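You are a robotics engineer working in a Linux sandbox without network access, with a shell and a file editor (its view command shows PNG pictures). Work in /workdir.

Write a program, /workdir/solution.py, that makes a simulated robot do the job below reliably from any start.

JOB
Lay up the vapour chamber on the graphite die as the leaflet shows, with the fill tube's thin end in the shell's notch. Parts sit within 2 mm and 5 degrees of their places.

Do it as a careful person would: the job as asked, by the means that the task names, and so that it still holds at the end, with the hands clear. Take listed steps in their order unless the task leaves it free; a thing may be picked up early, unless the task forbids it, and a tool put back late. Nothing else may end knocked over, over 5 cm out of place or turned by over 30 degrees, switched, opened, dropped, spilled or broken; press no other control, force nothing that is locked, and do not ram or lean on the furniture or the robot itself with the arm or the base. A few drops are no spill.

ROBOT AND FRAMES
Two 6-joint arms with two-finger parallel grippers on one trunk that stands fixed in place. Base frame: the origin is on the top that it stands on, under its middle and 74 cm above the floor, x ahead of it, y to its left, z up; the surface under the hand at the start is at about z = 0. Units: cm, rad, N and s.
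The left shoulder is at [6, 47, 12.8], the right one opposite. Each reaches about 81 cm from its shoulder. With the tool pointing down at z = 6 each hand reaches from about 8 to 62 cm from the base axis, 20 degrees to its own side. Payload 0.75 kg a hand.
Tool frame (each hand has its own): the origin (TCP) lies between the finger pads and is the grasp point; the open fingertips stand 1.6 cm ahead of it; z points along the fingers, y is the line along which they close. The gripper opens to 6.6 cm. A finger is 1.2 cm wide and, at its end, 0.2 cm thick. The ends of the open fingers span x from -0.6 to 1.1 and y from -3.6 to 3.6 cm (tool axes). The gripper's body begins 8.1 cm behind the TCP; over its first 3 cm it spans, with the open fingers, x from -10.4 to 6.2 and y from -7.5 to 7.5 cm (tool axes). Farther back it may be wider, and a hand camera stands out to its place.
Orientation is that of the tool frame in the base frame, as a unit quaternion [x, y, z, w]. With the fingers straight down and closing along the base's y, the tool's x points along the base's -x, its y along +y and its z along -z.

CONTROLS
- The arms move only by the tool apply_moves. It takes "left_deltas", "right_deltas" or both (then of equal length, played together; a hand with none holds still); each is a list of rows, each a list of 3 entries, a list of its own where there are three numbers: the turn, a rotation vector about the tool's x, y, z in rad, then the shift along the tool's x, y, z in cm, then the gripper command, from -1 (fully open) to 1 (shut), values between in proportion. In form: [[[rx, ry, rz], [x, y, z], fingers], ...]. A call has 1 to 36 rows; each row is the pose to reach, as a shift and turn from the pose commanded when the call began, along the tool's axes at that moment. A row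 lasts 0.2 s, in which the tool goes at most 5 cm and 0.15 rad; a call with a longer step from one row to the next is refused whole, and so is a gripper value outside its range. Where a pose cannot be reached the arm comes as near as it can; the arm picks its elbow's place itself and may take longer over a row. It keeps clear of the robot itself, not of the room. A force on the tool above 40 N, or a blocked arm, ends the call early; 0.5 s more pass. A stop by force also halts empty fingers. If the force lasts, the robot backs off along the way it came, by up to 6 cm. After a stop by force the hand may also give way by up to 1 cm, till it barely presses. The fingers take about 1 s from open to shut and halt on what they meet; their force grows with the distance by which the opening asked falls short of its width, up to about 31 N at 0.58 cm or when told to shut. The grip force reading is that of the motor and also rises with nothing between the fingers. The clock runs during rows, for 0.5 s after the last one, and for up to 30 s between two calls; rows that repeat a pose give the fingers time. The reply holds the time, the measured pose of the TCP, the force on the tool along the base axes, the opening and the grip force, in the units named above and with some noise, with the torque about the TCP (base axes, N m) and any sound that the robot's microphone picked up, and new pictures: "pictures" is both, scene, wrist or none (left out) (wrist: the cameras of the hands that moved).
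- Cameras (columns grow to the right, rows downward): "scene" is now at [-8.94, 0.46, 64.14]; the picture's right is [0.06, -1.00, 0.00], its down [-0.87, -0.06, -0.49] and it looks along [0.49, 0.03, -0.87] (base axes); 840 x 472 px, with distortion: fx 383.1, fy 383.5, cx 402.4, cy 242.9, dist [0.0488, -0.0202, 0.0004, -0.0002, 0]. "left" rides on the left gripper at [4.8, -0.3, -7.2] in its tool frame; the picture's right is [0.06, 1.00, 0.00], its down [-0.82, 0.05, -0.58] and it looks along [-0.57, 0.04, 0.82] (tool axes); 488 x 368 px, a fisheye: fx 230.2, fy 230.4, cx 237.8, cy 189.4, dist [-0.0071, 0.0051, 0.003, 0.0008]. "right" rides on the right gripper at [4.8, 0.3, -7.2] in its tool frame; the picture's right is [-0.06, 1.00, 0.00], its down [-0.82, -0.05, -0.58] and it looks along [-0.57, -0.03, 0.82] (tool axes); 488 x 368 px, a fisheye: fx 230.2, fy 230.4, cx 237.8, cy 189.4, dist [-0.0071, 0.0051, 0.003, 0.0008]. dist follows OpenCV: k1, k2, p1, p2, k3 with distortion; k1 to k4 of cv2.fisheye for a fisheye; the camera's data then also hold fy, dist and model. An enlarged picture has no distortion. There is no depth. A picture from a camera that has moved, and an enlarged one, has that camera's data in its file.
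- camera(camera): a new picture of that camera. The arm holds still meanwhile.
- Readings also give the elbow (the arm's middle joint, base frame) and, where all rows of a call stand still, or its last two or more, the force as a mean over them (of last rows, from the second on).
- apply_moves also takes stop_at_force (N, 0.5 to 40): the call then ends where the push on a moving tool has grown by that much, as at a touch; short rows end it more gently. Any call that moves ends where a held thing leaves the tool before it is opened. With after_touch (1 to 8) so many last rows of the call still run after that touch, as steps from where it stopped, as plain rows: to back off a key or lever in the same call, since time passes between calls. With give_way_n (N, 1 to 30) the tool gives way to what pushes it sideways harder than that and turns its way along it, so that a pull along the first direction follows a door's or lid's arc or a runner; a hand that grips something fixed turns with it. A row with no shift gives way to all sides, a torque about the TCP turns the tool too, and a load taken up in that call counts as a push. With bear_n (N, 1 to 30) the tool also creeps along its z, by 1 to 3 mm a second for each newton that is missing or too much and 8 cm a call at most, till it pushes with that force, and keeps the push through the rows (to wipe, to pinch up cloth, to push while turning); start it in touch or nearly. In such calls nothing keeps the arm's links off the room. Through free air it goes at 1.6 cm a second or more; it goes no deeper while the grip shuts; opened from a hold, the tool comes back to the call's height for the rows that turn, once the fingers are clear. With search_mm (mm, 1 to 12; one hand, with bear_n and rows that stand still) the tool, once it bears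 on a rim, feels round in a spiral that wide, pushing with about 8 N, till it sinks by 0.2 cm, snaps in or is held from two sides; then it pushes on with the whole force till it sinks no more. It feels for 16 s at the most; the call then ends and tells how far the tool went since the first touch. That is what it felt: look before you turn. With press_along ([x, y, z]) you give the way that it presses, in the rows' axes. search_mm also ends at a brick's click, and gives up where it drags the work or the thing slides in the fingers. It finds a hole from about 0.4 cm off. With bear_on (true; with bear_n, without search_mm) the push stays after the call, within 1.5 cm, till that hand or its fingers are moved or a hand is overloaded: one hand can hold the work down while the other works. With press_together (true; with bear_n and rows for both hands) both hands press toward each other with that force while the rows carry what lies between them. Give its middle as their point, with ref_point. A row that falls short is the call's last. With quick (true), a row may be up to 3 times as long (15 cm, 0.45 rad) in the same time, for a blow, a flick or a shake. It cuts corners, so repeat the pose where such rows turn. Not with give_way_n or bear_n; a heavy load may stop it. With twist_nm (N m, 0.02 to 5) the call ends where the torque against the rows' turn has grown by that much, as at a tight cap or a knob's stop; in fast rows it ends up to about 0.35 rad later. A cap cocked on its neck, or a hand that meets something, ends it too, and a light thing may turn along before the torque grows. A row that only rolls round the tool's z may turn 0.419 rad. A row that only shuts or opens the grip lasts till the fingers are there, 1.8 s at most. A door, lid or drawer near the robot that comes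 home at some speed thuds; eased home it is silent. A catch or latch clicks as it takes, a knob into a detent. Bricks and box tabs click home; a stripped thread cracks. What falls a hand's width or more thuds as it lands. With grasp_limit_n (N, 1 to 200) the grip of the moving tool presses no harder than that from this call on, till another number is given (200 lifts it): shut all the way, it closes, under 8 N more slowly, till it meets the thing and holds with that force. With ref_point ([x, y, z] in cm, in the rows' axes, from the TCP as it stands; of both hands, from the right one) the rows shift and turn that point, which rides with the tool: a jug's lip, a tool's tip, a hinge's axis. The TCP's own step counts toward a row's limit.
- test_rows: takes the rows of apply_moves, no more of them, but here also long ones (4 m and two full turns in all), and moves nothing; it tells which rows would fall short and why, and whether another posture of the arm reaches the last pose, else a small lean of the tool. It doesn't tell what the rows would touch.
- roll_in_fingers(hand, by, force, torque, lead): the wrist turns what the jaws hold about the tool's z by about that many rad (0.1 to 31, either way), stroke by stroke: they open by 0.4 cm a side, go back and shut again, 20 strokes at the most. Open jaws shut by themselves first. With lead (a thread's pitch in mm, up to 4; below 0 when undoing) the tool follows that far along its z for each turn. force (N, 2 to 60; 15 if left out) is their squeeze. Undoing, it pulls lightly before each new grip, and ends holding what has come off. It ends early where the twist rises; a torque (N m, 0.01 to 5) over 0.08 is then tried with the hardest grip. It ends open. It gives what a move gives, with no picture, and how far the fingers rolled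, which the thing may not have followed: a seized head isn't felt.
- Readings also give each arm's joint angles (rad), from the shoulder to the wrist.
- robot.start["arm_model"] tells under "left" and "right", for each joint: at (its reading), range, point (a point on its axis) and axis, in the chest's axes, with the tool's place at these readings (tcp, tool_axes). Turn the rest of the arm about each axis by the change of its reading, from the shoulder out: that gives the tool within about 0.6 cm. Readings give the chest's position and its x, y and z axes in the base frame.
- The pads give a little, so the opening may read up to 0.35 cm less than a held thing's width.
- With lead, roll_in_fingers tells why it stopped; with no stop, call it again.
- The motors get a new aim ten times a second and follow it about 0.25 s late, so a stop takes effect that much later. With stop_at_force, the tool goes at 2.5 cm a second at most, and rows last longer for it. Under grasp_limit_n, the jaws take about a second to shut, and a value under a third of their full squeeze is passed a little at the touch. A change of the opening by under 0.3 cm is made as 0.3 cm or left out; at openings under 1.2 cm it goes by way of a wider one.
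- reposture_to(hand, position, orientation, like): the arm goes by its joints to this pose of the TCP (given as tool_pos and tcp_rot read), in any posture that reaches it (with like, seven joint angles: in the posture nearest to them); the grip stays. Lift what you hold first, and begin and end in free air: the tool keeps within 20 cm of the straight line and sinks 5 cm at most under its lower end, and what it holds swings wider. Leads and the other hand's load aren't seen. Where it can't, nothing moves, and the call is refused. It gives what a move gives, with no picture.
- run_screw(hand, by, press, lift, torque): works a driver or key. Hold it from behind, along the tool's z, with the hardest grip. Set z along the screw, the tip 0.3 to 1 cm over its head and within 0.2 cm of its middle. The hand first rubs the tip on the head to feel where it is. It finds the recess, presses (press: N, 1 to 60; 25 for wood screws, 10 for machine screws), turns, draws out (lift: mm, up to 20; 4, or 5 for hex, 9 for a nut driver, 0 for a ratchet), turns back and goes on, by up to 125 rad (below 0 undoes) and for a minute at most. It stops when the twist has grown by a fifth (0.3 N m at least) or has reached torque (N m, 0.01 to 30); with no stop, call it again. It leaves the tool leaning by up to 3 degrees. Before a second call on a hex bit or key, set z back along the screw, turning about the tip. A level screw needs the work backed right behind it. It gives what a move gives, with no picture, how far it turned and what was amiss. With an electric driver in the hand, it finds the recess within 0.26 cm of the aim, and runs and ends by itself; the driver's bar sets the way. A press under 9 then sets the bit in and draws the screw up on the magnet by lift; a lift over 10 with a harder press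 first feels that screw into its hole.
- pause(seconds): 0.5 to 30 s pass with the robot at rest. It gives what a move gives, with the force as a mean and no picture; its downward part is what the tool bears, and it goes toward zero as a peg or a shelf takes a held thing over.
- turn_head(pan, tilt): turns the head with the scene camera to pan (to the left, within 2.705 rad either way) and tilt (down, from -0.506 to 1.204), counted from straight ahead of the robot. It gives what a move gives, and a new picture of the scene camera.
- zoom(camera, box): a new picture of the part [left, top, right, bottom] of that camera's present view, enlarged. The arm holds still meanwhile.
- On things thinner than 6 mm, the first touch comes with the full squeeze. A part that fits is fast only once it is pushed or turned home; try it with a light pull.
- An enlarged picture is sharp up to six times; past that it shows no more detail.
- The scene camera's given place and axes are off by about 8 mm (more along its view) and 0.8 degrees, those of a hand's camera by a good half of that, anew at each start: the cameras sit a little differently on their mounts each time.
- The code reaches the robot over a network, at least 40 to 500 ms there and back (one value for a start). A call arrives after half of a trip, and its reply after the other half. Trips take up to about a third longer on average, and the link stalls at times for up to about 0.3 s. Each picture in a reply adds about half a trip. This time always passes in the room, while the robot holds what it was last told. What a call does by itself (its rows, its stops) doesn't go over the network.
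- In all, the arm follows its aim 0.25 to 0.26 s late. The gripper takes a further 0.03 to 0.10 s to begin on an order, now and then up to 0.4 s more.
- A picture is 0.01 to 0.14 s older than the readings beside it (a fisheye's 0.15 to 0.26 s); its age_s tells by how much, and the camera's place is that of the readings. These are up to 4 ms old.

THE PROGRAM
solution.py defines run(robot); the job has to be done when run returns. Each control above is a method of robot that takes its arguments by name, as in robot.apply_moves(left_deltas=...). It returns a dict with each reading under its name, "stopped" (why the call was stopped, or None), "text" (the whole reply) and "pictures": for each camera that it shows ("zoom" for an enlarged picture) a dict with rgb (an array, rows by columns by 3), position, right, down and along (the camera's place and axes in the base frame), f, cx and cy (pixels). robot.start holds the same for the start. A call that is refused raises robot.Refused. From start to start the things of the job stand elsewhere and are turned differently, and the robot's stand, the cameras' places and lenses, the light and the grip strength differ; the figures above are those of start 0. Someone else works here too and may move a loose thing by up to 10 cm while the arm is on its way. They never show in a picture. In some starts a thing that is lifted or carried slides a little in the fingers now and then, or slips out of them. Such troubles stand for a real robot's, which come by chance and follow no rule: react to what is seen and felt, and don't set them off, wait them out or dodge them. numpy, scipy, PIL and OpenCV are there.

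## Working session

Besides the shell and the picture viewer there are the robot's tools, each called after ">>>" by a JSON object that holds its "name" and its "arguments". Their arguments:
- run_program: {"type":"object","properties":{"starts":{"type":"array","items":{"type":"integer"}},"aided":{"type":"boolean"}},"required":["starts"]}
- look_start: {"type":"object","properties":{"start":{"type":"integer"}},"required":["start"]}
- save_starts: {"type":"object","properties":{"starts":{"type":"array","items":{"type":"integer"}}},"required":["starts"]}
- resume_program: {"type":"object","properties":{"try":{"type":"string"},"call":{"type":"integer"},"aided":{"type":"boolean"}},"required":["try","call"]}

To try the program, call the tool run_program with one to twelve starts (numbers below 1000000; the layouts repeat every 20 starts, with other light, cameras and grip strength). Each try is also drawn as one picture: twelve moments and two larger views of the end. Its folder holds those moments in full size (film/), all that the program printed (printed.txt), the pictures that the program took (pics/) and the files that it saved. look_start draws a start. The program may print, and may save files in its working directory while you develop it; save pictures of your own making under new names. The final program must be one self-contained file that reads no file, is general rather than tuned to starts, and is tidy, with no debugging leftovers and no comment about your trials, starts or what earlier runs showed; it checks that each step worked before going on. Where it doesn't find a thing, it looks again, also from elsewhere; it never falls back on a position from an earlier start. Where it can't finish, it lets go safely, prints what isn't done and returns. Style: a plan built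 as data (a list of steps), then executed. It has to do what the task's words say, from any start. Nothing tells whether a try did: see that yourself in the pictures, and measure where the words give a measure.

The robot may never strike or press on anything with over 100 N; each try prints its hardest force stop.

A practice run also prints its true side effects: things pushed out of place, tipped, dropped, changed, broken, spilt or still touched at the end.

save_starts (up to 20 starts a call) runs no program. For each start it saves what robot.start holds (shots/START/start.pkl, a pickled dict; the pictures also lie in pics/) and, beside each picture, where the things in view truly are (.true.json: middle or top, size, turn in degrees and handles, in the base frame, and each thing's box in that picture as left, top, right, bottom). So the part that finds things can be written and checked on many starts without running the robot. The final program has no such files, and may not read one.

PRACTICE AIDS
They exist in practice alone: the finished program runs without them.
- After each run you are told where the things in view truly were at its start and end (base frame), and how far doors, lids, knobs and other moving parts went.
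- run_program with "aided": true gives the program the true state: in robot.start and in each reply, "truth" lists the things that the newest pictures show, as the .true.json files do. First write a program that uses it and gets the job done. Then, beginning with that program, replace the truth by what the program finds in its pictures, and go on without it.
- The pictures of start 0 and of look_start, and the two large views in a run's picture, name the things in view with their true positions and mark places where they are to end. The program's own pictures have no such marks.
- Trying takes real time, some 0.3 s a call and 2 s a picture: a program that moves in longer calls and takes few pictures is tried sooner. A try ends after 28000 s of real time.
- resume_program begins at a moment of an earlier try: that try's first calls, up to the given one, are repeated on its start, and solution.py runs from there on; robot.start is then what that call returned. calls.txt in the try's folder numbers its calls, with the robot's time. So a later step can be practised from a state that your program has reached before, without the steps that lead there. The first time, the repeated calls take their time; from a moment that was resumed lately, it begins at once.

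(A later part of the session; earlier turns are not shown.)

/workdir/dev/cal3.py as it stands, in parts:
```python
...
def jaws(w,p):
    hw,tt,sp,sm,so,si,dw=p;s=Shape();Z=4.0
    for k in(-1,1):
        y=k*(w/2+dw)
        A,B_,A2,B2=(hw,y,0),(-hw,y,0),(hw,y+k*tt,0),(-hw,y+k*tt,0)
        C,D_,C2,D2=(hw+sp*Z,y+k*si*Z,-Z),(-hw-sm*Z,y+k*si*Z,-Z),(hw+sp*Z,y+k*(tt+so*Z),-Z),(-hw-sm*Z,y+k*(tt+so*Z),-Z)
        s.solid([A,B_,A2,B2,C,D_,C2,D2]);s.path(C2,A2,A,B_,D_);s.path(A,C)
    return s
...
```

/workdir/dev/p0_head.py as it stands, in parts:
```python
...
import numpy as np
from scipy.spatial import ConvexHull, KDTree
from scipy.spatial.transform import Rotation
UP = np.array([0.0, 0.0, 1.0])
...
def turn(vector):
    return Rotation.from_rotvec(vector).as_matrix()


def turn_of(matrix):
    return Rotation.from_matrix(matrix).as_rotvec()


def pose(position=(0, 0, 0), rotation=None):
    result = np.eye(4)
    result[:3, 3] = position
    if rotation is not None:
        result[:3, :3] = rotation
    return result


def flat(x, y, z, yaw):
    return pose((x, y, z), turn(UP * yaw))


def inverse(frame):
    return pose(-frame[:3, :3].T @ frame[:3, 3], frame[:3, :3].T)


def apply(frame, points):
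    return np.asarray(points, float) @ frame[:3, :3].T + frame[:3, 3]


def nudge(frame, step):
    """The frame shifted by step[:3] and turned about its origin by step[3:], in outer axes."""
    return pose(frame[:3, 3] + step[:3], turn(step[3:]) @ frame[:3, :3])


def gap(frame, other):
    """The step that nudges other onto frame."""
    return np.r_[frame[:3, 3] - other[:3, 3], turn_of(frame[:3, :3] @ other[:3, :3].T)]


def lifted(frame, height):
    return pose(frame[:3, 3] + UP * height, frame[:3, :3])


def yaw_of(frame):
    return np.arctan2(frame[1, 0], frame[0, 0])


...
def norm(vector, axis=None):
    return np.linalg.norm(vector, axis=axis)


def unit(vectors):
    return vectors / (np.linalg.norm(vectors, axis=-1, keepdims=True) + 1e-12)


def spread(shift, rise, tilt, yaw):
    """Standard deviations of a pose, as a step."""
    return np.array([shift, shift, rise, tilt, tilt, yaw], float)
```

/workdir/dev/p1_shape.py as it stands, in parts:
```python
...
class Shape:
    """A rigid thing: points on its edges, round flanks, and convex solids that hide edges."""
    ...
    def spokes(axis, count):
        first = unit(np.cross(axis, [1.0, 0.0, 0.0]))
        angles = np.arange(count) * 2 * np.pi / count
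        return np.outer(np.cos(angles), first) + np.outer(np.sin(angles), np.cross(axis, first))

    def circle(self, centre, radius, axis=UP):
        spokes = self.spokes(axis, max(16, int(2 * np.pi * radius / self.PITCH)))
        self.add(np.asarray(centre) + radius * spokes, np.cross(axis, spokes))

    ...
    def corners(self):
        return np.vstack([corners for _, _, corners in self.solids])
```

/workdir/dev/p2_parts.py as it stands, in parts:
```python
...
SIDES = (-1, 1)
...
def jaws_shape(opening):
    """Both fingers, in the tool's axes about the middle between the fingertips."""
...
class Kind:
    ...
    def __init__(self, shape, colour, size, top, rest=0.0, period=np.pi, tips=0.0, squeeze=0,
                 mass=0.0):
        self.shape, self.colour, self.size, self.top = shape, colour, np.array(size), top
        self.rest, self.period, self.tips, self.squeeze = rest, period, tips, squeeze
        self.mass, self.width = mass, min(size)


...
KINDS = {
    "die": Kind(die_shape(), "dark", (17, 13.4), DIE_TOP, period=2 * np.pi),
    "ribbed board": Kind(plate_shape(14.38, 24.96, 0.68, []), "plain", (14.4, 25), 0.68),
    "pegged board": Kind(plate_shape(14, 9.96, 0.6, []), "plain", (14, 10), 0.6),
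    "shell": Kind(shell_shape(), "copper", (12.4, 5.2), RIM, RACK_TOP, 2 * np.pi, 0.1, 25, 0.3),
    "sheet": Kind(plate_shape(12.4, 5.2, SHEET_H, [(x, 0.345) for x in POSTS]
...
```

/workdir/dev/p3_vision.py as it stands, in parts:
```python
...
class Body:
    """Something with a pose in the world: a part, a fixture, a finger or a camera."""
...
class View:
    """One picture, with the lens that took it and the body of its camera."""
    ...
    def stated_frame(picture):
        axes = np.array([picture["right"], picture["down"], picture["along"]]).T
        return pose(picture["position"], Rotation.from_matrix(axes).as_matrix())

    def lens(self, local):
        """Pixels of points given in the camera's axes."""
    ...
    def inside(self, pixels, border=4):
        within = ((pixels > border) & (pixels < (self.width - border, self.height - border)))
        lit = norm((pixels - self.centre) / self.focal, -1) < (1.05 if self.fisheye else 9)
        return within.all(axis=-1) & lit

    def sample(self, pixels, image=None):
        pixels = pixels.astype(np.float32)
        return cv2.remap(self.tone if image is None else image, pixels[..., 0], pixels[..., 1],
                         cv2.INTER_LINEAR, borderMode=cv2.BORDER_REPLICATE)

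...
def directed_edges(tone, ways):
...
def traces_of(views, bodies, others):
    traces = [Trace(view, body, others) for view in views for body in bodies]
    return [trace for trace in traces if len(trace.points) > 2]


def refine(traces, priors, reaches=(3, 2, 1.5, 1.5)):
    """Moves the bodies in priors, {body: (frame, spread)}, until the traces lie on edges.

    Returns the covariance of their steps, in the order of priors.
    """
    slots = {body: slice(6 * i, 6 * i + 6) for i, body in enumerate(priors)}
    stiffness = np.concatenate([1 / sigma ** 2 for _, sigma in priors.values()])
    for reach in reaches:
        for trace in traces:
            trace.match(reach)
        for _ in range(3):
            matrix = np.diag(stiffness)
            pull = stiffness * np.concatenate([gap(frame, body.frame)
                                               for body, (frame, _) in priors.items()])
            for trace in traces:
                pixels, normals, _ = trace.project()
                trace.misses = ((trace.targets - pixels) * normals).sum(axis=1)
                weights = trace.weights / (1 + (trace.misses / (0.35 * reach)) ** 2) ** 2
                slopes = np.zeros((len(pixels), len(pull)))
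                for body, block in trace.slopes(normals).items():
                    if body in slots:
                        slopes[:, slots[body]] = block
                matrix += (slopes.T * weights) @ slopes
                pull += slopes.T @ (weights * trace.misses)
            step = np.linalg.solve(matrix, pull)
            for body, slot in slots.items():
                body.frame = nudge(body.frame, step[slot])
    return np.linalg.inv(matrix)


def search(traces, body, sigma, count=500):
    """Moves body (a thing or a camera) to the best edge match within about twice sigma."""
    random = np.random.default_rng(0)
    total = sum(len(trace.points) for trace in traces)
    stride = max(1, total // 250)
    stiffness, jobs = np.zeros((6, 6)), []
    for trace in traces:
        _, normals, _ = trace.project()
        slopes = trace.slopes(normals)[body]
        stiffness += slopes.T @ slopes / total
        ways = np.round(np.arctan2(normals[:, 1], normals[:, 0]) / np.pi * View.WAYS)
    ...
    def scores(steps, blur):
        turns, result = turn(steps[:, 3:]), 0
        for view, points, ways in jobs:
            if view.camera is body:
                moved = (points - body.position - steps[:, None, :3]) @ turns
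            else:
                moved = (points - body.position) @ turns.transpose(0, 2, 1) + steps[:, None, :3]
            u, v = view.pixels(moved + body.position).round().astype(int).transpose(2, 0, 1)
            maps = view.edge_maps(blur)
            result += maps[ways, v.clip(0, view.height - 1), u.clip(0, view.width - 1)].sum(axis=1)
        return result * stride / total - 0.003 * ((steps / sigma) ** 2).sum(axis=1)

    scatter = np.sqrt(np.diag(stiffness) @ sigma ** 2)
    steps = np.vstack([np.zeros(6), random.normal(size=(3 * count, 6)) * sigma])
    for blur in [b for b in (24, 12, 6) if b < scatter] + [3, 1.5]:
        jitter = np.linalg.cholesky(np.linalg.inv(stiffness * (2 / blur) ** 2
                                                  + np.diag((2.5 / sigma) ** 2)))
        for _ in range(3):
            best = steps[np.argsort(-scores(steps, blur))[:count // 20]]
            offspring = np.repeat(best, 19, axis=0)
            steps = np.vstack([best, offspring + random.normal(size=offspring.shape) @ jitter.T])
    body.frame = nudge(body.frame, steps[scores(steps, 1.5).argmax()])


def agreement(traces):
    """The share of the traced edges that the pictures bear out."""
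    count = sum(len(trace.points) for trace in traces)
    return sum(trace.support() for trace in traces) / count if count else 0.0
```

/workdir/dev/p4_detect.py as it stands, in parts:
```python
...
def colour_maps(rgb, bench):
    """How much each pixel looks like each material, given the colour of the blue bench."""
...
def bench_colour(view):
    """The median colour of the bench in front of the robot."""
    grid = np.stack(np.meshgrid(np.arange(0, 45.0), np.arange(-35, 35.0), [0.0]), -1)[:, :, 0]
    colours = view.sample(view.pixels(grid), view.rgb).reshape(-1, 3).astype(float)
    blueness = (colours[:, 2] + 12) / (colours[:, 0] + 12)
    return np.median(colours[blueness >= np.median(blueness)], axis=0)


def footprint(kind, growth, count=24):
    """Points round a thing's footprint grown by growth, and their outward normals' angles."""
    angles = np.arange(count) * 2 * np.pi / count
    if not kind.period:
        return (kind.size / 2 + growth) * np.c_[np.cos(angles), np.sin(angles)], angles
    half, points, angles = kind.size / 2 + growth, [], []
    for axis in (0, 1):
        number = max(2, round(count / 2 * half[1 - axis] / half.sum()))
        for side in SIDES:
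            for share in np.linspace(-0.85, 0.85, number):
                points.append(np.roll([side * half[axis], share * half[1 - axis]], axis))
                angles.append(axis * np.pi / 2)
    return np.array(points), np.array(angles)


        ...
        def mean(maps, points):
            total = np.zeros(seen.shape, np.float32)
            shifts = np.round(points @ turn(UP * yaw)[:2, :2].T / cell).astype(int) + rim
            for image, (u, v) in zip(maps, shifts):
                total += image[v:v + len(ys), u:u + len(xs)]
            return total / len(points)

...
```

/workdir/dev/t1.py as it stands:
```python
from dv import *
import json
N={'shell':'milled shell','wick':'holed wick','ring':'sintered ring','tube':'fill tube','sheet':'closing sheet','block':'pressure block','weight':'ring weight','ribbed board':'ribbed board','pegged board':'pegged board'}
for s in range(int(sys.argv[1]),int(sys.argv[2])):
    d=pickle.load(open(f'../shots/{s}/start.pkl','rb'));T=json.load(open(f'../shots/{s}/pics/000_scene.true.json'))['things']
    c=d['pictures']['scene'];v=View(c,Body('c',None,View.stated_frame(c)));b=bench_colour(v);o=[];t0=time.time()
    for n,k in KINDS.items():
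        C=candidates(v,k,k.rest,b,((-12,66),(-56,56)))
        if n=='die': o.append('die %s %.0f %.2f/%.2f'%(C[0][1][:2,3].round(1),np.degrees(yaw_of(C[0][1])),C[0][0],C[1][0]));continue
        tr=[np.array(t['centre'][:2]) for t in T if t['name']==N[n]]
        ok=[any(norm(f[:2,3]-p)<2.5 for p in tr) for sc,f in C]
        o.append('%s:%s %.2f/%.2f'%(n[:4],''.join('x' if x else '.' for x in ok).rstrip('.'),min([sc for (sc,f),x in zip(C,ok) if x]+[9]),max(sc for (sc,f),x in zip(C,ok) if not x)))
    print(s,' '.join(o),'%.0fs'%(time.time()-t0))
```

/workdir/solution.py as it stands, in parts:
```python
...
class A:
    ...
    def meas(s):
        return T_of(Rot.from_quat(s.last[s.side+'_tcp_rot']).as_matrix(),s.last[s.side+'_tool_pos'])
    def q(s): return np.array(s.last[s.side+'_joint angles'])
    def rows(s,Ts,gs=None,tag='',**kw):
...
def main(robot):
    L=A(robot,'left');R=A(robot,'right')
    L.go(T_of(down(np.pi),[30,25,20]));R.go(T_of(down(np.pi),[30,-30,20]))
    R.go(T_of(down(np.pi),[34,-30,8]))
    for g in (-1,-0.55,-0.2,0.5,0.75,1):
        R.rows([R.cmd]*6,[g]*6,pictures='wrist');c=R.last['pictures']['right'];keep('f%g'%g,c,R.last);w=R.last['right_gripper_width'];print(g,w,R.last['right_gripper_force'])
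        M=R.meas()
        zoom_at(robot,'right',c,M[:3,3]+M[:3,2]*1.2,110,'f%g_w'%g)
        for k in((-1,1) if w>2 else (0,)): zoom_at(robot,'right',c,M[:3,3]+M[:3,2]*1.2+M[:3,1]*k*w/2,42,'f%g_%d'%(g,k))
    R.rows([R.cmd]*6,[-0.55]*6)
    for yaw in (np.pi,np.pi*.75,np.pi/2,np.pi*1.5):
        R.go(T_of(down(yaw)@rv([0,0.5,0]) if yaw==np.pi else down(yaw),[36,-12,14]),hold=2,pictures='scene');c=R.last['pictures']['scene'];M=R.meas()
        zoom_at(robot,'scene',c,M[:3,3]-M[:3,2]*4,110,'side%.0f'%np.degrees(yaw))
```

```bash
cd /workdir/dev && python3 - <<'EOF'
s=open('p3_vision.py').read()
old=s[s.index("def refine("):s.index("    for reach in reaches:")]
new='''def refine(traces, priors, reaches=(3, 2, 1.5, 1.5)):
    """Moves the bodies in priors, {body: (frame, covariance)}, until the traces lie on edges.

    Returns the covariance of their steps, in the order of priors.
    """
    slots = {body: slice(6 * i, 6 * i + 6) for i, body in enumerate(priors)}
    stiffness = block_diag(*[np.linalg.inv(doubt) for _, doubt in priors.values()])
'''
s=s.replace(old,new).replace("matrix = np.diag(stiffness)\n            pull = stiffness * np","matrix = stiffness.copy()\n            pull = stiffness @ np")
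s=s.replace('''def search(traces, body, sigma, count=500):
    """Moves body (a thing or a camera) to the best edge match within about twice sigma."""
''','''def search(traces, body, doubt, count=500):
    """Moves body (a thing or a camera) to the best edge match that its covariance allows."""
    if not traces:
        return
    firmness = np.linalg.inv(doubt)
''')
s=s.replace("0.003 * ((steps / sigma) ** 2).sum(axis=1)","0.003 * ((steps @ firmness) * steps).sum(axis=1)")
s=s.replace("np.sqrt(np.diag(stiffness) @ sigma ** 2)","np.sqrt(np.trace(stiffness @ doubt))")
s=s.replace("    steps = np.vstack([np.zeros(6), random.normal(size=(3 * count, 6)) * sigma])","    steps = random.normal(size=(3 * count, 6)) @ np.linalg.cholesky(doubt).T\n    steps[0] = 0")
s=s.replace("""np.linalg.inv(stiffness * (2 / blur) ** 2
                                                  + np.diag((2.5 / sigma) ** 2)))""","np.linalg.inv(stiffness * (2 / blur) ** 2 + 6 * firmness))")
s+='''
def fit(views, body, others, doubt, reaches=(3, 2, 1.5, 1.5)):
    """Fits one thing to the pictures, starting from its present pose; returns the agreement."""
    start = body.frame
    search(traces_of(views, [body], others), body, doubt)
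    refine(traces_of(views, [body], others), {body: (start, doubt)}, reaches[:2])
    traces = traces_of(views, [body], others)
    refine(traces, {body: (start, doubt)}, reaches[2:])
    return agreement(traces)

'''
open('p3_vision.py','w').write(s)
s=open('p0_head.py').read()
s=s.replace("from scipy.spatial import","from scipy.linalg import block_diag\nfrom scipy.spatial import")
s=s.replace('''    """Standard deviations of a pose, as a step."""
    return np.array([shift, shift, rise, tilt, tilt, yaw], float)''','''    """The covariance of a pose's step, from standard deviations."""
    return np.diag(np.square([shift, shift, rise, tilt, tilt, yaw]))''')
open('p0_head.py','w').write(s)

s=open('p4_detect.py').read()
old=s[s.index("def footprint("):]
new='''def outline(kind, count=40):
    """Points round a thing's footprint, their outward normals, and the side each lies on."""
    if not kind.period:
        normals = Shape.spokes(UP, count)[:, :2]
        return kind.size / 2 * normals, normals, np.arange(count) * 4 // count
    half, rows = kind.size / 2, []
    for axis in (0, 1):
        number = max(2, round(count / 2 * half[1 - axis] / half.sum()))
        for side in SIDES:
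            for share in np.linspace(-1, 1, number) * (1 - 1 / number):
                rows.append((np.roll([side * half[axis], share * half[1 - axis]], axis),
                             np.roll([side, 0], axis), 2 * axis + (side > 0)))
    return [np.array(column) for column in zip(*rows)]


def candidates(view, kind, height, bench, area, cell, most=5):
    """Likely level poses of a thing at this height, best first, from a top view of the area."""
    xs, ys = (np.arange(low, high, cell) for low, high in area)
    pixels = view.pixels(np.stack(np.meshgrid(xs, ys, [height + kind.top]), -1)[:, :, 0])
    seen = view.inside(pixels, 1).astype(np.float32)
    colour = colour_maps(view.sample(pixels, view.rgb), bench)[kind.colour] * seen
    slack = np.ones((1 + 2 * round(0.015 * kind.size.max() / cell),) * 2)
    edges = [cv2.blur(cv2.dilate(m * seen, slack), (3, 3))
             for m in directed_edges(view.sample(pixels), View.WAYS)]
    rim = int((norm(kind.size) / 2 + 1) / cell) + 2
    colour, *edges = (np.pad(m, rim) for m in [cv2.blur(colour, (3, 3)), *edges])
    points, normals, sides = outline(kind)
    depth = min(0.6, kind.width / 4)

    def shifted(image, offset):
        u, v = np.round(offset / cell).astype(int) + rim
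        return image[v:v + len(ys), u:u + len(xs)]

    best, best_yaw = np.zeros(seen.shape, np.float32), np.zeros(seen.shape)
    turns = int(np.clip(6 * kind.size.max(), 45, 90)) if kind.period else 1
    for yaw in np.arange(turns) * np.pi / turns:
        spin = turn(UP * yaw)[:2, :2].T
        sums = np.zeros((4, *seen.shape), np.float32)
        for point, normal, side in zip(points @ spin, normals @ spin, sides):
            way = round(np.arctan2(normal[1], normal[0]) / np.pi * View.WAYS) % View.WAYS
            contrast = shifted(colour, point - depth * normal) - shifted(colour, point + normal / 2)
            sums[side] += shifted(edges[way], point) + 0.5 * contrast
        means = sums / np.bincount(sides).astype(np.float32)[:, None, None]
        score = means.clip(0.1).prod(axis=0) ** 0.25
        best_yaw[score > best] = yaw
        best = np.maximum(best, score)
    found = []
    for _ in range(most):
        v, u = np.unravel_index(best.argmax(), best.shape)
        found.append((float(best[v, u]), flat(xs[u], ys[v], height, best_yaw[v, u])))
        cv2.circle(best, (int(u), int(v)), int(max(1.5, kind.width / 2) / cell), 0, -1)
    return found

'''
open('p4_detect.py','w').write(s.replace(old,new))
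s=open('p2_parts.py').read()
s=s.replace("        self.mass, self.width = mass, min(size)\n","        self.mass, self.width, self.middle = mass, min(size), np.array(middle)\n").replace("                 mass=0.0):","                 mass=0.0, middle=(0, 0, 0)):").replace("DIE_TOP, period=2 * np.pi)","DIE_TOP, 0, 2 * np.pi, middle=(0, -2.5, 0))")
open('p2_parts.py','w').write(s)
EOF
sed -i 's/((-12,66),(-56,56)))/((-12,66),(-56,56)),0.2)/; s/<2.5 for/<3.6 for/' t1.py
cat > p5_arm.py <<'EOF'

# ---------------------------------------------------------------- the arms

JOINTS = [0, 1, 3, 4, 5, 6]
FULL_OPENING = 6.6


def tool_down(yaw):
    """The tool's axes with the fingers straight down and its x, the camera's side, toward yaw."""
    return turn(UP * yaw) @ np.diag([1.0, -1.0, -1.0])


class Arm:
    """An arm's kinematics, and a Kalman filter for where its camera truly is.

    The filter's state holds six numbers each for the errors of the base, the joints' zeros, their
    sag, their sag under a load, the camera's mount, and a local rest that fades with travel.
    """

    REST = np.array([0.15, 0.15, 0.15, 0.008, 0.008, 0.008])
    PLAY = np.array([0.03, 0.03, 0.03, 0.002, 0.002, 0.002])

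    def __init__(self, start, side):
        model = start["arm_model"][side]
        chest = pose(start["chest position"], np.array(start["chest axes"]).T)
        self.zero, self.limits = np.array(model["at"])[JOINTS], np.array(model["range"])[JOINTS]
        self.pivots = apply(chest, np.array(model["point"])[JOINTS])
        self.axes = unit(np.array(model["axis"])[JOINTS]) @ chest[:3, :3].T
        axes = Rotation.from_matrix(np.array(model["tool_axes"]).T).as_matrix()
        self.tool_at_zero = chest @ pose(model["tcp"], axes)
        self.mount = inverse(self.tool_at_zero) @ View.stated_frame(start["pictures"][side])
        self.errors = np.zeros(36)
        self.doubt = np.diag(np.r_[1.2, 1.2, 0.3, 0.004, 0.004, 0.015, [0.025] * 6, [0.02] * 6,
                                   [0.03] * 6, [0.3] * 3, [0.008] * 3, self.REST] ** 2)
        self.seen_at, self.load = self.zero, 0.0

    def chain(self, joints):
        """The tool's pose as the motors read it, and its Jacobian."""
        frame, axes, pivots = np.eye(4), [], []
        for axis, pivot, spin in zip(self.axes, self.pivots,
                                     turn(self.axes * (joints - self.zero)[:, None])):
            axes.append(frame[:3, :3] @ axis)
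            pivots.append(apply(frame, pivot))
            frame = frame @ pose(pivot - spin @ pivot, spin)
        frame = frame @ self.tool_at_zero
        return frame, np.vstack([np.cross(axes, frame[:3, 3] - pivots).T, np.transpose(axes)])

    def tool(self, joints):
        return self.chain(joints)[0]

    def camera(self, joints, errors=None):
        """The camera's true pose at these joint readings."""
        base, zeros, sag, loaded, mount, rest = (self.errors if errors is None
                                                 else errors).reshape(6, 6)
        levers = self.chain(joints)[1][2] / 40
        tool = self.tool(joints + zeros + levers * (sag + loaded * self.load))
        return nudge(nudge(np.eye(4), base) @ tool @ nudge(self.mount, mount), rest)

    def solve(self, frame, joints, forward=None):
        """The joints near these that bring forward (default: the tool) to frame, or None."""
        for _ in range(40):
            tool, jacobian = self.chain(joints)
            now = forward(joints) if forward else tool
            jacobian[:3] += np.cross(jacobian[3:].T, now[:3, 3] - tool[:3, 3]).T
            miss = gap(frame, now)
            if norm(miss * [1, 1, 1, 20, 20, 20]) < 0.002:
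                return joints
            step = np.linalg.lstsq(jacobian, miss, rcond=None)[0]
            joints = joints + step / max(1, np.abs(step).max() / 0.4)
        return None

    def sensitivity(self, joints):
        now = self.camera(joints)
        return np.array([gap(self.camera(joints, self.errors + 1e-5 * e), now)
                         for e in np.eye(36)]).T / 1e-5

    def expect(self, joints):
        """The camera's expected pose and its covariance, after the travel since the last look."""
        kept = np.r_[np.ones(30), [np.exp(-norm(joints - self.seen_at) / 0.5)] * 6]
        self.errors, self.doubt = self.errors * kept, self.doubt * np.outer(kept, kept)
        self.doubt[30:, 30:] += np.diag(self.REST ** 2 * (1 - kept[30:] ** 2) + self.PLAY ** 2)
        self.seen_at = joints
        slopes = self.sensitivity(joints)
        return self.camera(joints), slopes @ self.doubt @ slopes.T

    def learn(self, joints, frame, doubt):
        """Takes in the camera's pose and covariance, as fitted with the expectation as prior."""
        for _ in range(3):
            slopes = self.sensitivity(joints)
            expected = slopes @ self.doubt @ slopes.T
            gain = self.doubt @ slopes.T @ np.linalg.inv(expected)
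            self.errors = self.errors + gain @ gap(frame, self.camera(joints))
        self.doubt = self.doubt - gain @ (expected - doubt) @ gain.T

EOF
cat > p6_hand.py <<'EOF'

class Interrupted(Exception):
    """A move ended early, or a check failed; the step has to be begun anew."""


class Hand:
    """Moves one arm. Poses are those of the middle between the fingertips, in the world."""

    def __init__(self, robot, side):
        self.robot, self.side, self.arm = robot, side, Arm(robot.start, side)
        self.lens = View(robot.start["pictures"][side], Body(side))
        self.camera, self.jaws = self.lens.camera, Body("jaws")
        self.to_tips = inverse(self.arm.mount) @ pose((0.4, 0, 1.6))
        self.held = self.hold = None
        self.fingers = -1.0
        self.lag = np.zeros(6)
        self.read(robot.start)
        self.command, self.aim = self.arm.tool(self.joints), self.joints

    def read(self, reply):
        """Takes in a reply; the tool's pose sharpens the coarsely rounded joint readings."""
        side = self.side
        joints = np.array(reply[side + "_joint angles"])[JOINTS]
        tool, jacobian = self.arm.chain(joints)
        stated = pose(reply[side + "_tool_pos"],
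                      Rotation.from_quat(reply[side + "_tcp_rot"]).as_matrix())
        weights = np.array([0.06, 0.06, 0.06, 1, 1, 1])
        self.joints = joints + np.linalg.lstsq(
            np.vstack([jacobian * weights[:, None], np.eye(6)]),
            np.r_[gap(stated, tool) * weights, np.zeros(6)], rcond=None)[0]
        self.opening, self.reply = reply[side + "_gripper_width"], reply
        self.jaws.shape = jaws_shape(self.opening)
        self.put_camera(self.arm.camera(self.joints))

    def put_camera(self, frame):
        self.camera.frame, self.jaws.frame = frame, frame @ self.to_tips
        if self.held:
            self.held.frame = self.jaws.frame @ self.hold

    def tips(self, joints):
        return self.arm.camera(joints) @ self.to_tips

    def solve(self, frame, joints=None):
        return self.arm.solve(frame, self.joints if joints is None else joints, self.tips)

    def rows(self, frames, fingers):
        back = inverse(self.command)
        return [[turn_of((back @ frame)[:3, :3]).tolist(), (back @ frame)[:3, 3].tolist(), fingers]
                for frame in frames]

    def play(self, path, **options):
        """Commands these joint angles, one row each."""
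        for first in range(0, len(path), 36):
            part = path[first:first + 36]
            frames = [self.arm.tool(joints) for joints in part]
            rows = {self.side + "_deltas": self.rows(frames, self.fingers)}
            self.read(self.robot.apply_moves(**rows, **options))
            self.command, self.aim = frames[-1], part[-1]
            if self.reply["stopped"]:
                raise Interrupted(self.reply["stopped"])

    def line(self, start, end, pace=3.0):
        """Joint angles along a straight line of the tool, at most pace cm apart."""
        a, b = self.arm.tool(start)[:3, 3], self.arm.tool(end)[:3, 3]
        spin = sum(norm(gap(self.arm.tool(start + (end - start) * (k + 1) / 4),
                            self.arm.tool(start + (end - start) * k / 4))[3:]) for k in range(4))
        count = int(max(norm(b - a) / pace, spin / 0.11)) + 1
        path = []
        for share in np.arange(1, count + 1) / count:
            joints = start + (end - start) * share
            frame = pose(a + (b - a) * share, self.arm.tool(joints)[:3, :3])
            solved = self.arm.solve(frame, joints)
            path.append(joints if solved is None else solved)
        return path

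    def go(self, *stops, pace=3.0):
        """Moves along straight lines through these joint angles."""
        path = [self.aim]
        for joints in stops:
            path += self.line(path[-1], joints - self.lag, pace)
        self.play(path[1:])

EOF
cat > p7_bench.py <<'EOF'

# ---------------------------------------------------------------- the bench

BENCH_AREA = ((-12, 68), (-58, 58))
LEVEL = spread(0.3, 0.01, 0.001, 0.03)
SCENE_DOUBT = spread(0.8, 1.2, 0.015, 0.01)


class Bench:
    """What is known of the things on the bench, and the cameras' ways of finding it out."""

    def __init__(self, robot):
        self.robot = robot
        self.hands = [Hand(robot, side) for side in ("left", "right")]
        self.eye = Body("scene")
        self.things = []
        self.overview = self.colour = self.stated = None

    def named(self, name):
        return [thing for thing in self.things if thing.name == name]

    def solids(self):
        return self.things + [hand.jaws for hand in self.hands]

    def picture(self, camera):
        return View(self.robot.camera(camera=camera.name)["pictures"][camera.name], camera)

    def close_up(self, lens, points, margin=6):
        """An enlarged picture that holds these points, through the lens of a whole picture."""
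        pixels = lens.pixels(points)
        size = np.array([lens.width, lens.height])
        middle = (pixels.min(axis=0).clip(0, size) + pixels.max(axis=0).clip(0, size)) / 2
        half = np.maximum(middle - pixels.min(axis=0).clip(0, size) + margin, size / 14)
        middle = middle.clip(size / 14, size * 13 / 14)
        box = np.r_[(middle - half).clip(0), np.minimum(middle + half, size)]
        reply = self.robot.zoom(camera=lens.camera.name, box=box.round(1).tolist())
        return View(reply["pictures"]["zoom"], lens.camera)

    @staticmethod
    def extent(*bodies):
        return np.vstack([apply(body.frame, body.shape.corners()) for body in bodies])

    def guesses(self, view, name, height, area=BENCH_AREA, cell=0.2):
        """New bodies at the places where this view may show such a thing."""
        kind = KINDS[name]
        for score, frame in candidates(view, kind, height, self.colour, area, cell):
            yaws = (0, np.pi) if kind.period > np.pi else (0,)
            yield score, [Body(name, kind.shape, frame @ flat(0, 0, 0, yaw) @ pose(-kind.middle))
                          for yaw in yaws]

    def best_fit(self, views, bodies, doubt=LEVEL):
        scores = [fit(views, body, self.solids(), doubt) for body in bodies]
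        return max(scores), bodies[int(np.argmax(scores))]

    def level_scene(self, views, reaches):
        """Fits the scene camera's height and tilt together with all things' places."""
        priors = {thing: (thing.frame, spread(2, 0.005, 0.0005, 0.05)) for thing in self.things}
        priors[self.eye] = (self.stated, SCENE_DOUBT)
        refine(traces_of(views, self.things, self.things), priors, reaches)

    def survey(self):
        picture = self.robot.camera(camera="scene")["pictures"]["scene"]
        self.eye.frame = self.stated = View.stated_frame(picture)
        self.overview = View(picture, self.eye)
        self.colour = bench_colour(self.overview)
        for name in ("die", "ribbed board", "pegged board"):
            _, bodies = next(self.guesses(self.overview, name, 0))
            self.things.append(self.best_fit([self.overview], bodies)[1])
        self.level_scene([self.overview], (4, 3, 3, 2, 2))
        views = [self.close_up(self.overview, self.extent(thing)) for thing in self.things]
        for thing, view in zip(self.things, views):
            print(thing.name, fit([view], thing, self.things, spread(0.15, 0.01, 0.001, 0.01)))
        self.level_scene(views, (4, 3, 2, 2))

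    def look(self, hand, landmarks, points):
        """Fits the hand's camera to the landmarks; returns the pictures and the agreement."""
        expected, doubt = hand.arm.expect(hand.joints)
        hand.put_camera(expected)
        camera = hand.camera
        views = [self.picture(camera)]
        for stage in range(2):
            search(traces_of(views[-1:], landmarks, self.solids()), camera,
                   spread(0.03, 0.03, 0.002, 0.002) if stage else 2 * doubt)
            hand.put_camera(camera.frame)
            traces = traces_of(views, landmarks, self.solids())
            found = refine(traces, {camera: (expected, doubt)})
            hand.put_camera(camera.frame)
            if not stage:
                views.append(self.close_up(hand.lens, points))
        hand.arm.learn(hand.joints, camera.frame, found)
        return views, agreement(traces)

EOF
cat > dbg.py <<'EOF'

import pickle,time
np.set_printoptions(precision=3,suppress=True,linewidth=170)
REC=[]
class Tap:
    def __init__(s,r): s._r=r;s.start=r.start;s.Refused=r.Refused;REC.append(('start',{},r.start))
    def __getattr__(s,n):
        f=getattr(s._r,n)
        def g(**k):
            o=f(**k);REC.append((n,k,o));return o
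        return g
def run(robot):
    try: main(Tap(robot))
    finally: pickle.dump(REC,open('rec.pkl','wb'))
EOF
cat > e5.py <<'EOF'
def main(robot):
    b=Bench(robot)
    for h,k in zip(b.hands,(1,-1)):
        q=h.arm.solve(pose((26,k*48,27),tool_down(np.pi)),h.joints);h.go(q)
        M=h.arm.tool(q);r=robot.reposture_to(hand=h.side,position=M[:3,3].tolist(),orientation=Rotation.from_matrix(M[:3,:3]).as_quat().tolist(),like=np.insert(q,2,0).tolist())
        before=h.joints-q;h.read(r);print('repost',r['text'][-150:].replace('\n',' | '),before*1000,(h.joints-q)*1000)
    b.survey();die=b.things[0];print(die.position,np.degrees(yaw_of(die.frame)),gap(b.eye.frame,b.stated))
    rng=np.random.default_rng(0)
    for h,k in zip(b.hands,(1,-1)):
        park=h.joints
        def at(z,yaw=np.pi,x=0): return die.frame@pose((x,0,z),tool_down(yaw if k>0 else yaw+np.pi))
        def look(tag):
            e=h.arm.camera(h.joints)@h.to_tips
            v,a=b.look(h,[die],apply(die.frame,[(x,y,z) for x in(-8.5,8.5) for y in(-5,4) for z in(1.6,6)]));g=gap(h.jaws.frame,e);print(tag,'agree %.2f'%a,'innov',g[:3],np.degrees(g[3:]));REC.append(('cam',h.side,(h.joints,h.camera.frame)))
        h.go(h.solve(at(20)),h.solve(at(12)));look('first')
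        h.go(h.solve(at(8.5)));look('second');look('again')
        for n in(1,2,4):
            E=[];F=[]
            for i in range(7):
                T=nudge(at(8),np.r_[rng.normal(size=3)*0.05,0,0,0]);q=h.solve(T)
                back=h.solve(lifted(T,1.5))-q+np.array([16,0,0,25,0,35])*1e-3
                h.play([q+back-h.lag]*2+[q+back*(1-j/n)-h.lag for j in range(1,n+1)])
                e=h.joints-q;E.append(np.r_[(e+h.lag)*1000,(h.arm.chain(q)[1]@(e+h.lag))[:3]*10]);h.lag=h.lag+e*(1 if i==0 else .5)
                if i in(3,6): look('stroke')
                if i>3:
                    q1=h.joints;dq=h.solve(lifted(T,-1.0))-h.solve(T);a0=h.aim
                    h.play([a0+dq*j/n for j in range(1,n+1)]);F.append(gap(h.tips(h.joints),h.tips(q1))[:3]*10)
            E=np.array(E);print(h.side,n,'lag',E[1:].mean(0).round(1),'std',E[1:].std(0).round(2),'dq',dq*1000);print('   descents',np.array(F).round(1).tolist())
        for yaw,x in((np.pi+.6,2),(np.pi-.6,-2),(np.pi,0)):
            h.go(h.solve(at(9,yaw,x)));look('turned')
        print(h.arm.errors.reshape(6,6));h.go(h.solve(at(20)),park)
EOF
cat > build.sh <<'EOF'
#!/bin/bash
cd /workdir/dev; cat p[0-9]_*.py "$@" > ../solution.py
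EOF
chmod +x build.sh; ./build.sh dbg.py e5.py; python3 -m pyflakes ../solution.py 2>&1 | head -3
export OMP_NUM_THREADS=1 OPENBLAS_NUM_THREADS=1; python3 t1.py 0 5 > /tmp/a.txt & python3 t1.py 5 11 > /tmp/b.txt; wait; cat /tmp/a.txt /tmp/b.txt
```

```text
python3.13: No module named pyflakes
0 die [22.  5.] 90 0.88/0.60 ribb:x 1.06/0.52 pegg:x 1.00/0.74 shel:x 1.08/1.03 shee:.x 1.03/1.08 wick:x 0.97/0.72 bloc:x 0.94/0.58 weig:x 1.02/0.53 tube:...xx 0.51/0.63 ring:xxx 0.76/0.49 6s
1 die [32.4  5.2] 90 0.79/0.51 ribb:x 0.98/0.49 pegg:x 0.81/0.69 shel:.x 0.98/1.03 shee:x 1.04/0.97 wick:x 0.92/0.64 bloc:x 0.78/0.54 weig:x 0.78/0.44 tube: 9.00/0.55 ring:xxx 0.57/0.42 6s
2 die [25.6  1.4] 90 0.79/0.56 ribb:x 0.99/0.57 pegg:x 0.86/0.75 shel:x 1.05/1.02 shee:.x 1.04/1.06 wick:x 0.95/0.74 bloc:x 1.02/0.50 weig:x 0.90/0.56 tube:....x 0.43/0.56 ring:xxx 0.67/0.50 6s
3 die [26.8  9.8] 90 0.91/0.58 ribb:x 1.07/0.52 pegg:x 1.05/0.80 shel:.x 1.04/1.08 shee:x 1.09/1.04 wick:x 0.97/0.66 bloc:x 0.88/0.67 weig:x 1.06/0.47 tube:x 0.59/0.57 ring:xxx 0.86/0.54 6s
4 die [38.2  0.6] 90 0.72/0.57 ribb:x 1.04/0.60 pegg:x 0.95/0.81 shel:.x 1.01/1.04 shee:x 1.04/1.00 wick:x 0.96/0.64 bloc:x 0.77/0.62 weig:x 0.80/0.51 tube:..x 0.52/0.76 ring:xxx 0.84/0.53 5s
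5 die [28.2  0.8] 90 0.71/0.54 ribb:x 1.02/0.48 pegg:x 0.98/0.79 shel:.x 1.04/1.05 shee:x 1.05/1.05 wick:x 0.97/0.62 bloc:x 0.89/0.57 weig:x 1.00/0.45 tube: 9.00/0.57 ring:xxx 0.69/0.44 6s
6 die [22.   0.4] 90 0.82/0.52 ribb:x 0.96/0.50 pegg:x 0.93/0.74 shel:.x 0.97/1.01 shee:x 1.03/0.99 wick:x 0.90/0.65 bloc:x 0.84/0.52 weig:x 0.77/0.57 tube:...x 0.42/0.48 ring:xxx 0.79/0.49 6s
7 die [24.6 -4.6] 90 0.79/0.51 ribb:x 0.98/0.57 pegg:x 0.97/0.68 shel:x 1.06/0.99 shee:.x 0.98/1.05 wick:x 0.97/0.65 bloc:x 0.95/0.54 weig:x 0.93/0.46 tube: 9.00/0.55 ring:xxxx 0.54/0.45 6s
8 die [28.8  0.2] 90 0.75/0.51 ribb:x 0.97/0.65 pegg:x 0.99/0.73 shel:x 0.98/0.96 shee:.x 0.98/0.99 wick:x 0.86/0.61 bloc:x 0.88/0.59 weig:x 0.93/0.56 tube: 9.00/0.52 ring:xxx 0.74/0.48 5s
9 die [38.   9.4] 90 0.65/0.50 ribb:x 0.96/0.53 pegg:x 0.90/0.75 shel:.x 1.01/1.06 shee:x 1.06/1.00 wick:x 0.94/0.60 bloc:x 0.74/0.63 weig:x 0.89/0.44 tube: 9.00/0.56 ring:xxx 0.68/0.60 5s
10 die [29.2  0. ] 90 0.58/0.49 ribb:x 0.90/0.48 pegg:x 0.83/0.73 shel:.x 0.97/1.01 shee:x 1.01/0.95 wick:x 0.94/0.62 bloc:x 0.97/0.66 weig:x 0.90/0.49 tube:..x 0.45/0.54 ring:xxxx 0.47/0.44 5s
```

>>> {"name": "run_program", "arguments": {"starts": [0,7]}}

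```text
start 0: the program crashed; ended at 79 s after 68 calls; force stops 0; side effects: none; picture: runs/008_start0/film.png
truly, at the start (base frame, cm): milled shell middle [4.0, 25.1, 2.3], turned -94.0 degrees; holed wick middle [12.4, 24.5, 1.9], turned -94.0 degrees; sintered ring middle [21.2, -19.0, 2.0], turned -95.0 degrees; sintered ring middle [20.8, -23.5, 2.0], turned -95.0 degrees; sintered ring middle [20.3, -27.9, 2.0], turned -95.0 degrees; fill tube middle [16.3, -25.3, 2.2], turned -95.0 degrees; closing sheet middle [20.9, 23.9, 1.9], turned -94.0 degrees; pressure block middle [5.6, -12.6, 1.5], turned 106.0 degrees; ring weight middle [30.2, -12.5, 1.3], turned -46.0 degrees; lay-up leaflet middle [46.6, 16.0, 13.3], turned -91.0 degrees; pegged board middle [18.2, -23.2, 1.1], turned -95.0 degrees; ribbed board middle [12.4, 24.5, 0.9], turned -94.0 degrees; mesh roll middle [53.0, -42.0, 8.0], turned -80.0 degrees; mesh roll middle [51.5, -51.5, 8.0], turned -105.0 degrees
truly, at the end (base frame, cm): milled shell middle [4.0, 25.1, 2.3], turned -94.0 degrees; holed wick middle [12.4, 24.5, 1.9], turned -94.0 degrees; sintered ring middle [21.2, -19.0, 2.0], turned -95.0 degrees; sintered ring middle [20.8, -23.5, 2.0], turned -95.0 degrees; sintered ring middle [20.3, -27.9, 2.0], turned -95.0 degrees; fill tube middle [16.3, -25.3, 2.2], turned -95.0 degrees; closing sheet middle [20.9, 23.9, 1.9], turned -94.0 degrees; pressure block middle [5.6, -12.6, 1.5], turned 106.0 degrees; ring weight middle [30.2, -12.5, 1.3], turned -46.0 degrees; mesh roll middle [51.5, -51.5, 8.0], turned -105.0 degrees; shell carton middle [49.5, 55.0, 5.5], turned -86.0 degrees; mesh roll middle [53.0, -42.0, 8.0], turned -80.0 degrees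; pegged board middle [18.2, -23.2, 1.1], turned -95.0 degrees; ribbed board middle [12.4, 24.5, 0.9], turned -94.0 degrees; lay-up leaflet middle [46.6, 16.0, 13.3], turned -91.0 degrees
05  0.   ]
first agree 0.63 innov [ 0.316  1.173 -0.175] [ 2.597  2.828 -1.317]
second agree 0.59 innov [ 0.028 -0.024  0.048] [ 0.013 -0.158  0.091]
again agree 0.62 innov [ 0.001  0.009 -0.023] [0.033 0.025 0.036]
stroke agree 0.52 innov [0.061 0.01  0.051] [-0.005 -0.021 -0.072]
stroke agree 0.49 innov [-0.018 -0.007 -0.021] [-0.014 -0.01   0.021]
left 1 lag [ 5.4 15.3  0.5  1.9  4.   6.5 -3.2  0.2 -7.5] std [1.48 2.29 1.81 1.2  2.24 3.61 0.49 0.58 0.83] dq [ -0.014  10.304  18.37   -0.014 -28.653   0.153]
   descents [[0.4, -0.3, -5.3], [0.8, -0.5, -6.4], [0.9, -0.7, -5.3]]
stroke agree 0.62 innov [-0.045 -0.014  0.009] [0.026 0.097 0.044]
stroke agree 0.55 innov [ 0.029 -0.009 -0.007] [ 0.072 -0.019 -0.061]
left 2 lag [ 3.7 15.5  0.5  1.2  4.6  4.  -2.4  0.7 -7.6] std [0.86 0.91 1.88 2.03 2.84 1.11 0.25 0.39 0.36] dq [ -0.013  10.203  18.476  -0.024 -28.659   0.173]
   descents [[0.4, -0.8, -5.2], [0.5, -0.8, -5.7], [0.5, -0.4, -5.6]]
stroke agree 0.61 innov [-0.014 -0.008 -0.004] [-0.003 -0.029  0.083]
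stroke agree 0.61 innov [-0.016  0.025  0.023] [ 0.017  0.007 -0.073]
left 4 lag [ 5.2 11.5  1.7  0.9  2.5  7.7 -2.9  0.2 -6. ] std [1.67 3.55 3.78 2.55 3.86 3.29 0.38 0.26 1.69] dq [ -0.013  10.205  18.48   -0.015 -28.668   0.155]
   descents [[0.5, 0.4, -10.1], [0.1, 0.4, -6.1], [0.4, 0.3, -7.1]]
turned agree 0.57 innov [-0.171 -0.001  0.023] [ 0.193 -0.003  0.117]
turned agree 0.55 innov [ 0.145 -0.039 -0.017] [-0.434  0.465 -0.117]
turned agree 0.63 innov [-0.042  0.014  0.024] [ 0.248 -0.264  0.078]
[[ 1.107 -0.052  0.119  0.001  0.001 -0.007]
 [-0.004  0.002  0.014  0.024  0.044 -0.02 ]
 [ 0.     0.003 -0.005 -0.001  0.     0.   ]
 [ 0.     0.     0.     0.     0.     0.   ]
 [ 0.229  0.065 -0.114  0.     0.     0.002]
 [-0.015 -0.018  0.04   0.002  0.001  0.   ]]
Traceback (most recent call last):
  File "solution.py", line 932, in run
    try: main(Tap(robot))
         ~~~~^^^^^^^^^^^^
  File "solution.py", line 948, in main
    h.go(h.solve(at(20)),h.solve(at(12)));look('first')
    ~~~~^^^^^^^^^^^^^^^^^^^^^^^^^^^^^^^^^
  File "solution.py", line 825, in go
    path += self.line(path[-1], joints - self.lag, pace)
                                ~~~~~~~^~~~~~~~~~
TypeError: unsupported operand type(s) for -: 'NoneType' and 'float'

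start 7: the program crashed; ended at 13 s after 8 calls; force stops 0; side effects: none; picture: runs/008_start7/film.png
truly, at the start (base frame, cm): milled shell middle [-0.1, 15.6, 2.3], turned -96.0 degrees; holed wick middle [8.3, 14.6, 1.9], turned -96.0 degrees; sintered ring middle [13.5, -24.2, 2.0], turned -128.0 degrees; sintered ring middle [10.7, -27.7, 2.0], turned -128.0 degrees; sintered ring middle [7.9, -31.3, 2.0], turned -128.0 degrees; fill tube middle [5.9, -26.9, 2.2], turned -128.0 degrees; closing sheet middle [16.8, 13.7, 1.9], turned -96.0 degrees; pressure block middle [31.6, -32.9, 1.5], turned 65.0 degrees; ring weight middle [34.0, -6.9, 1.3], turned -144.0 degrees; lay-up leaflet middle [48.9, -5.0, 13.3], turned -90.0 degrees; mesh roll middle [53.0, -52.0, 8.0], turned -80.0 degrees; ribbed board middle [8.3, 14.6, 0.9], turned -96.0 degrees; mesh roll middle [51.5, -61.5, 8.0], turned -105.0 degrees; pegged board middle [8.6, -26.1, 1.1], turned -128.0 degrees
truly, at the end (base frame, cm): milled shell middle [-0.1, 15.6, 2.3], turned -96.0 degrees; holed wick middle [8.3, 14.6, 1.9], turned -96.0 degrees; sintered ring middle [13.5, -24.2, 2.0], turned -128.0 degrees; sintered ring middle [10.7, -27.7, 2.0], turned -128.0 degrees; sintered ring middle [7.9, -31.3, 2.0], turned -128.0 degrees; fill tube middle [5.9, -26.9, 2.2], turned -128.0 degrees; closing sheet middle [16.8, 13.7, 1.9], turned -96.0 degrees; pressure block middle [31.6, -32.9, 1.5], turned 65.0 degrees; ring weight middle [34.0, -6.9, 1.3], turned -144.0 degrees; shell carton middle [49.5, 45.0, 5.5], turned -86.0 degrees; mesh roll middle [53.0, -52.0, 8.0], turned -80.0 degrees; mesh roll middle [51.5, -61.5, 8.0], turned -105.0 degrees; pegged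 board middle [8.6, -26.1, 1.1], turned -128.0 degrees
repost [4.5, -47.49, 43.3] | chest position: [0.01, 0.01, 12.8] | chest axes: [[1.0, 0.0, 0.0], [0.0, 1.0, 0.0], [0.0, 0.0, 1.0]] | head pan, tilt: [-0.393, 1.182] [-27.076  -1.422   7.305  22.843  -7.643 -19.365] [-13.589  -0.263   7.394   7.23   -2.699  -8.391]
repost .39, -46.49, 41.91] | chest position: [0.01, 0.01, 12.8] | chest axes: [[1.0, 0.0, 0.0], [0.0, 1.0, 0.0], [0.0, 0.0, 1.0]] | head pan, tilt: [-0.393, 1.182] [-2.28   3.79  -5.164  5.403 -4.839  4.517] [-2.402  3.029  1.986 -1.302 -0.915  0.888]
die 0.6089979342882559
ribbed board 0.5888103991893341
pegged board 0.6996784684085963
[25.206 -4.521  0.009] -89.63525540159547 [ 0.127  0.063 -1.021 -0.001  0.018  0.   ]
Traceback (most recent call last):
  File "solution.py", line 932, in run
    try: main(Tap(robot))
         ~~~~^^^^^^^^^^^^
  File "solution.py", line 948, in main
    h.go(h.solve(at(20)),h.solve(at(12)));look('first')
    ~~~~^^^^^^^^^^^^^^^^^^^^^^^^^^^^^^^^^
  File "solution.py", line 825, in go
    path += self.line(path[-1], joints - self.lag, pace)
                                ~~~~~~~^~~~~~~~~~
TypeError: unsupported operand type(s) for -: 'NoneType' and 'float'
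```

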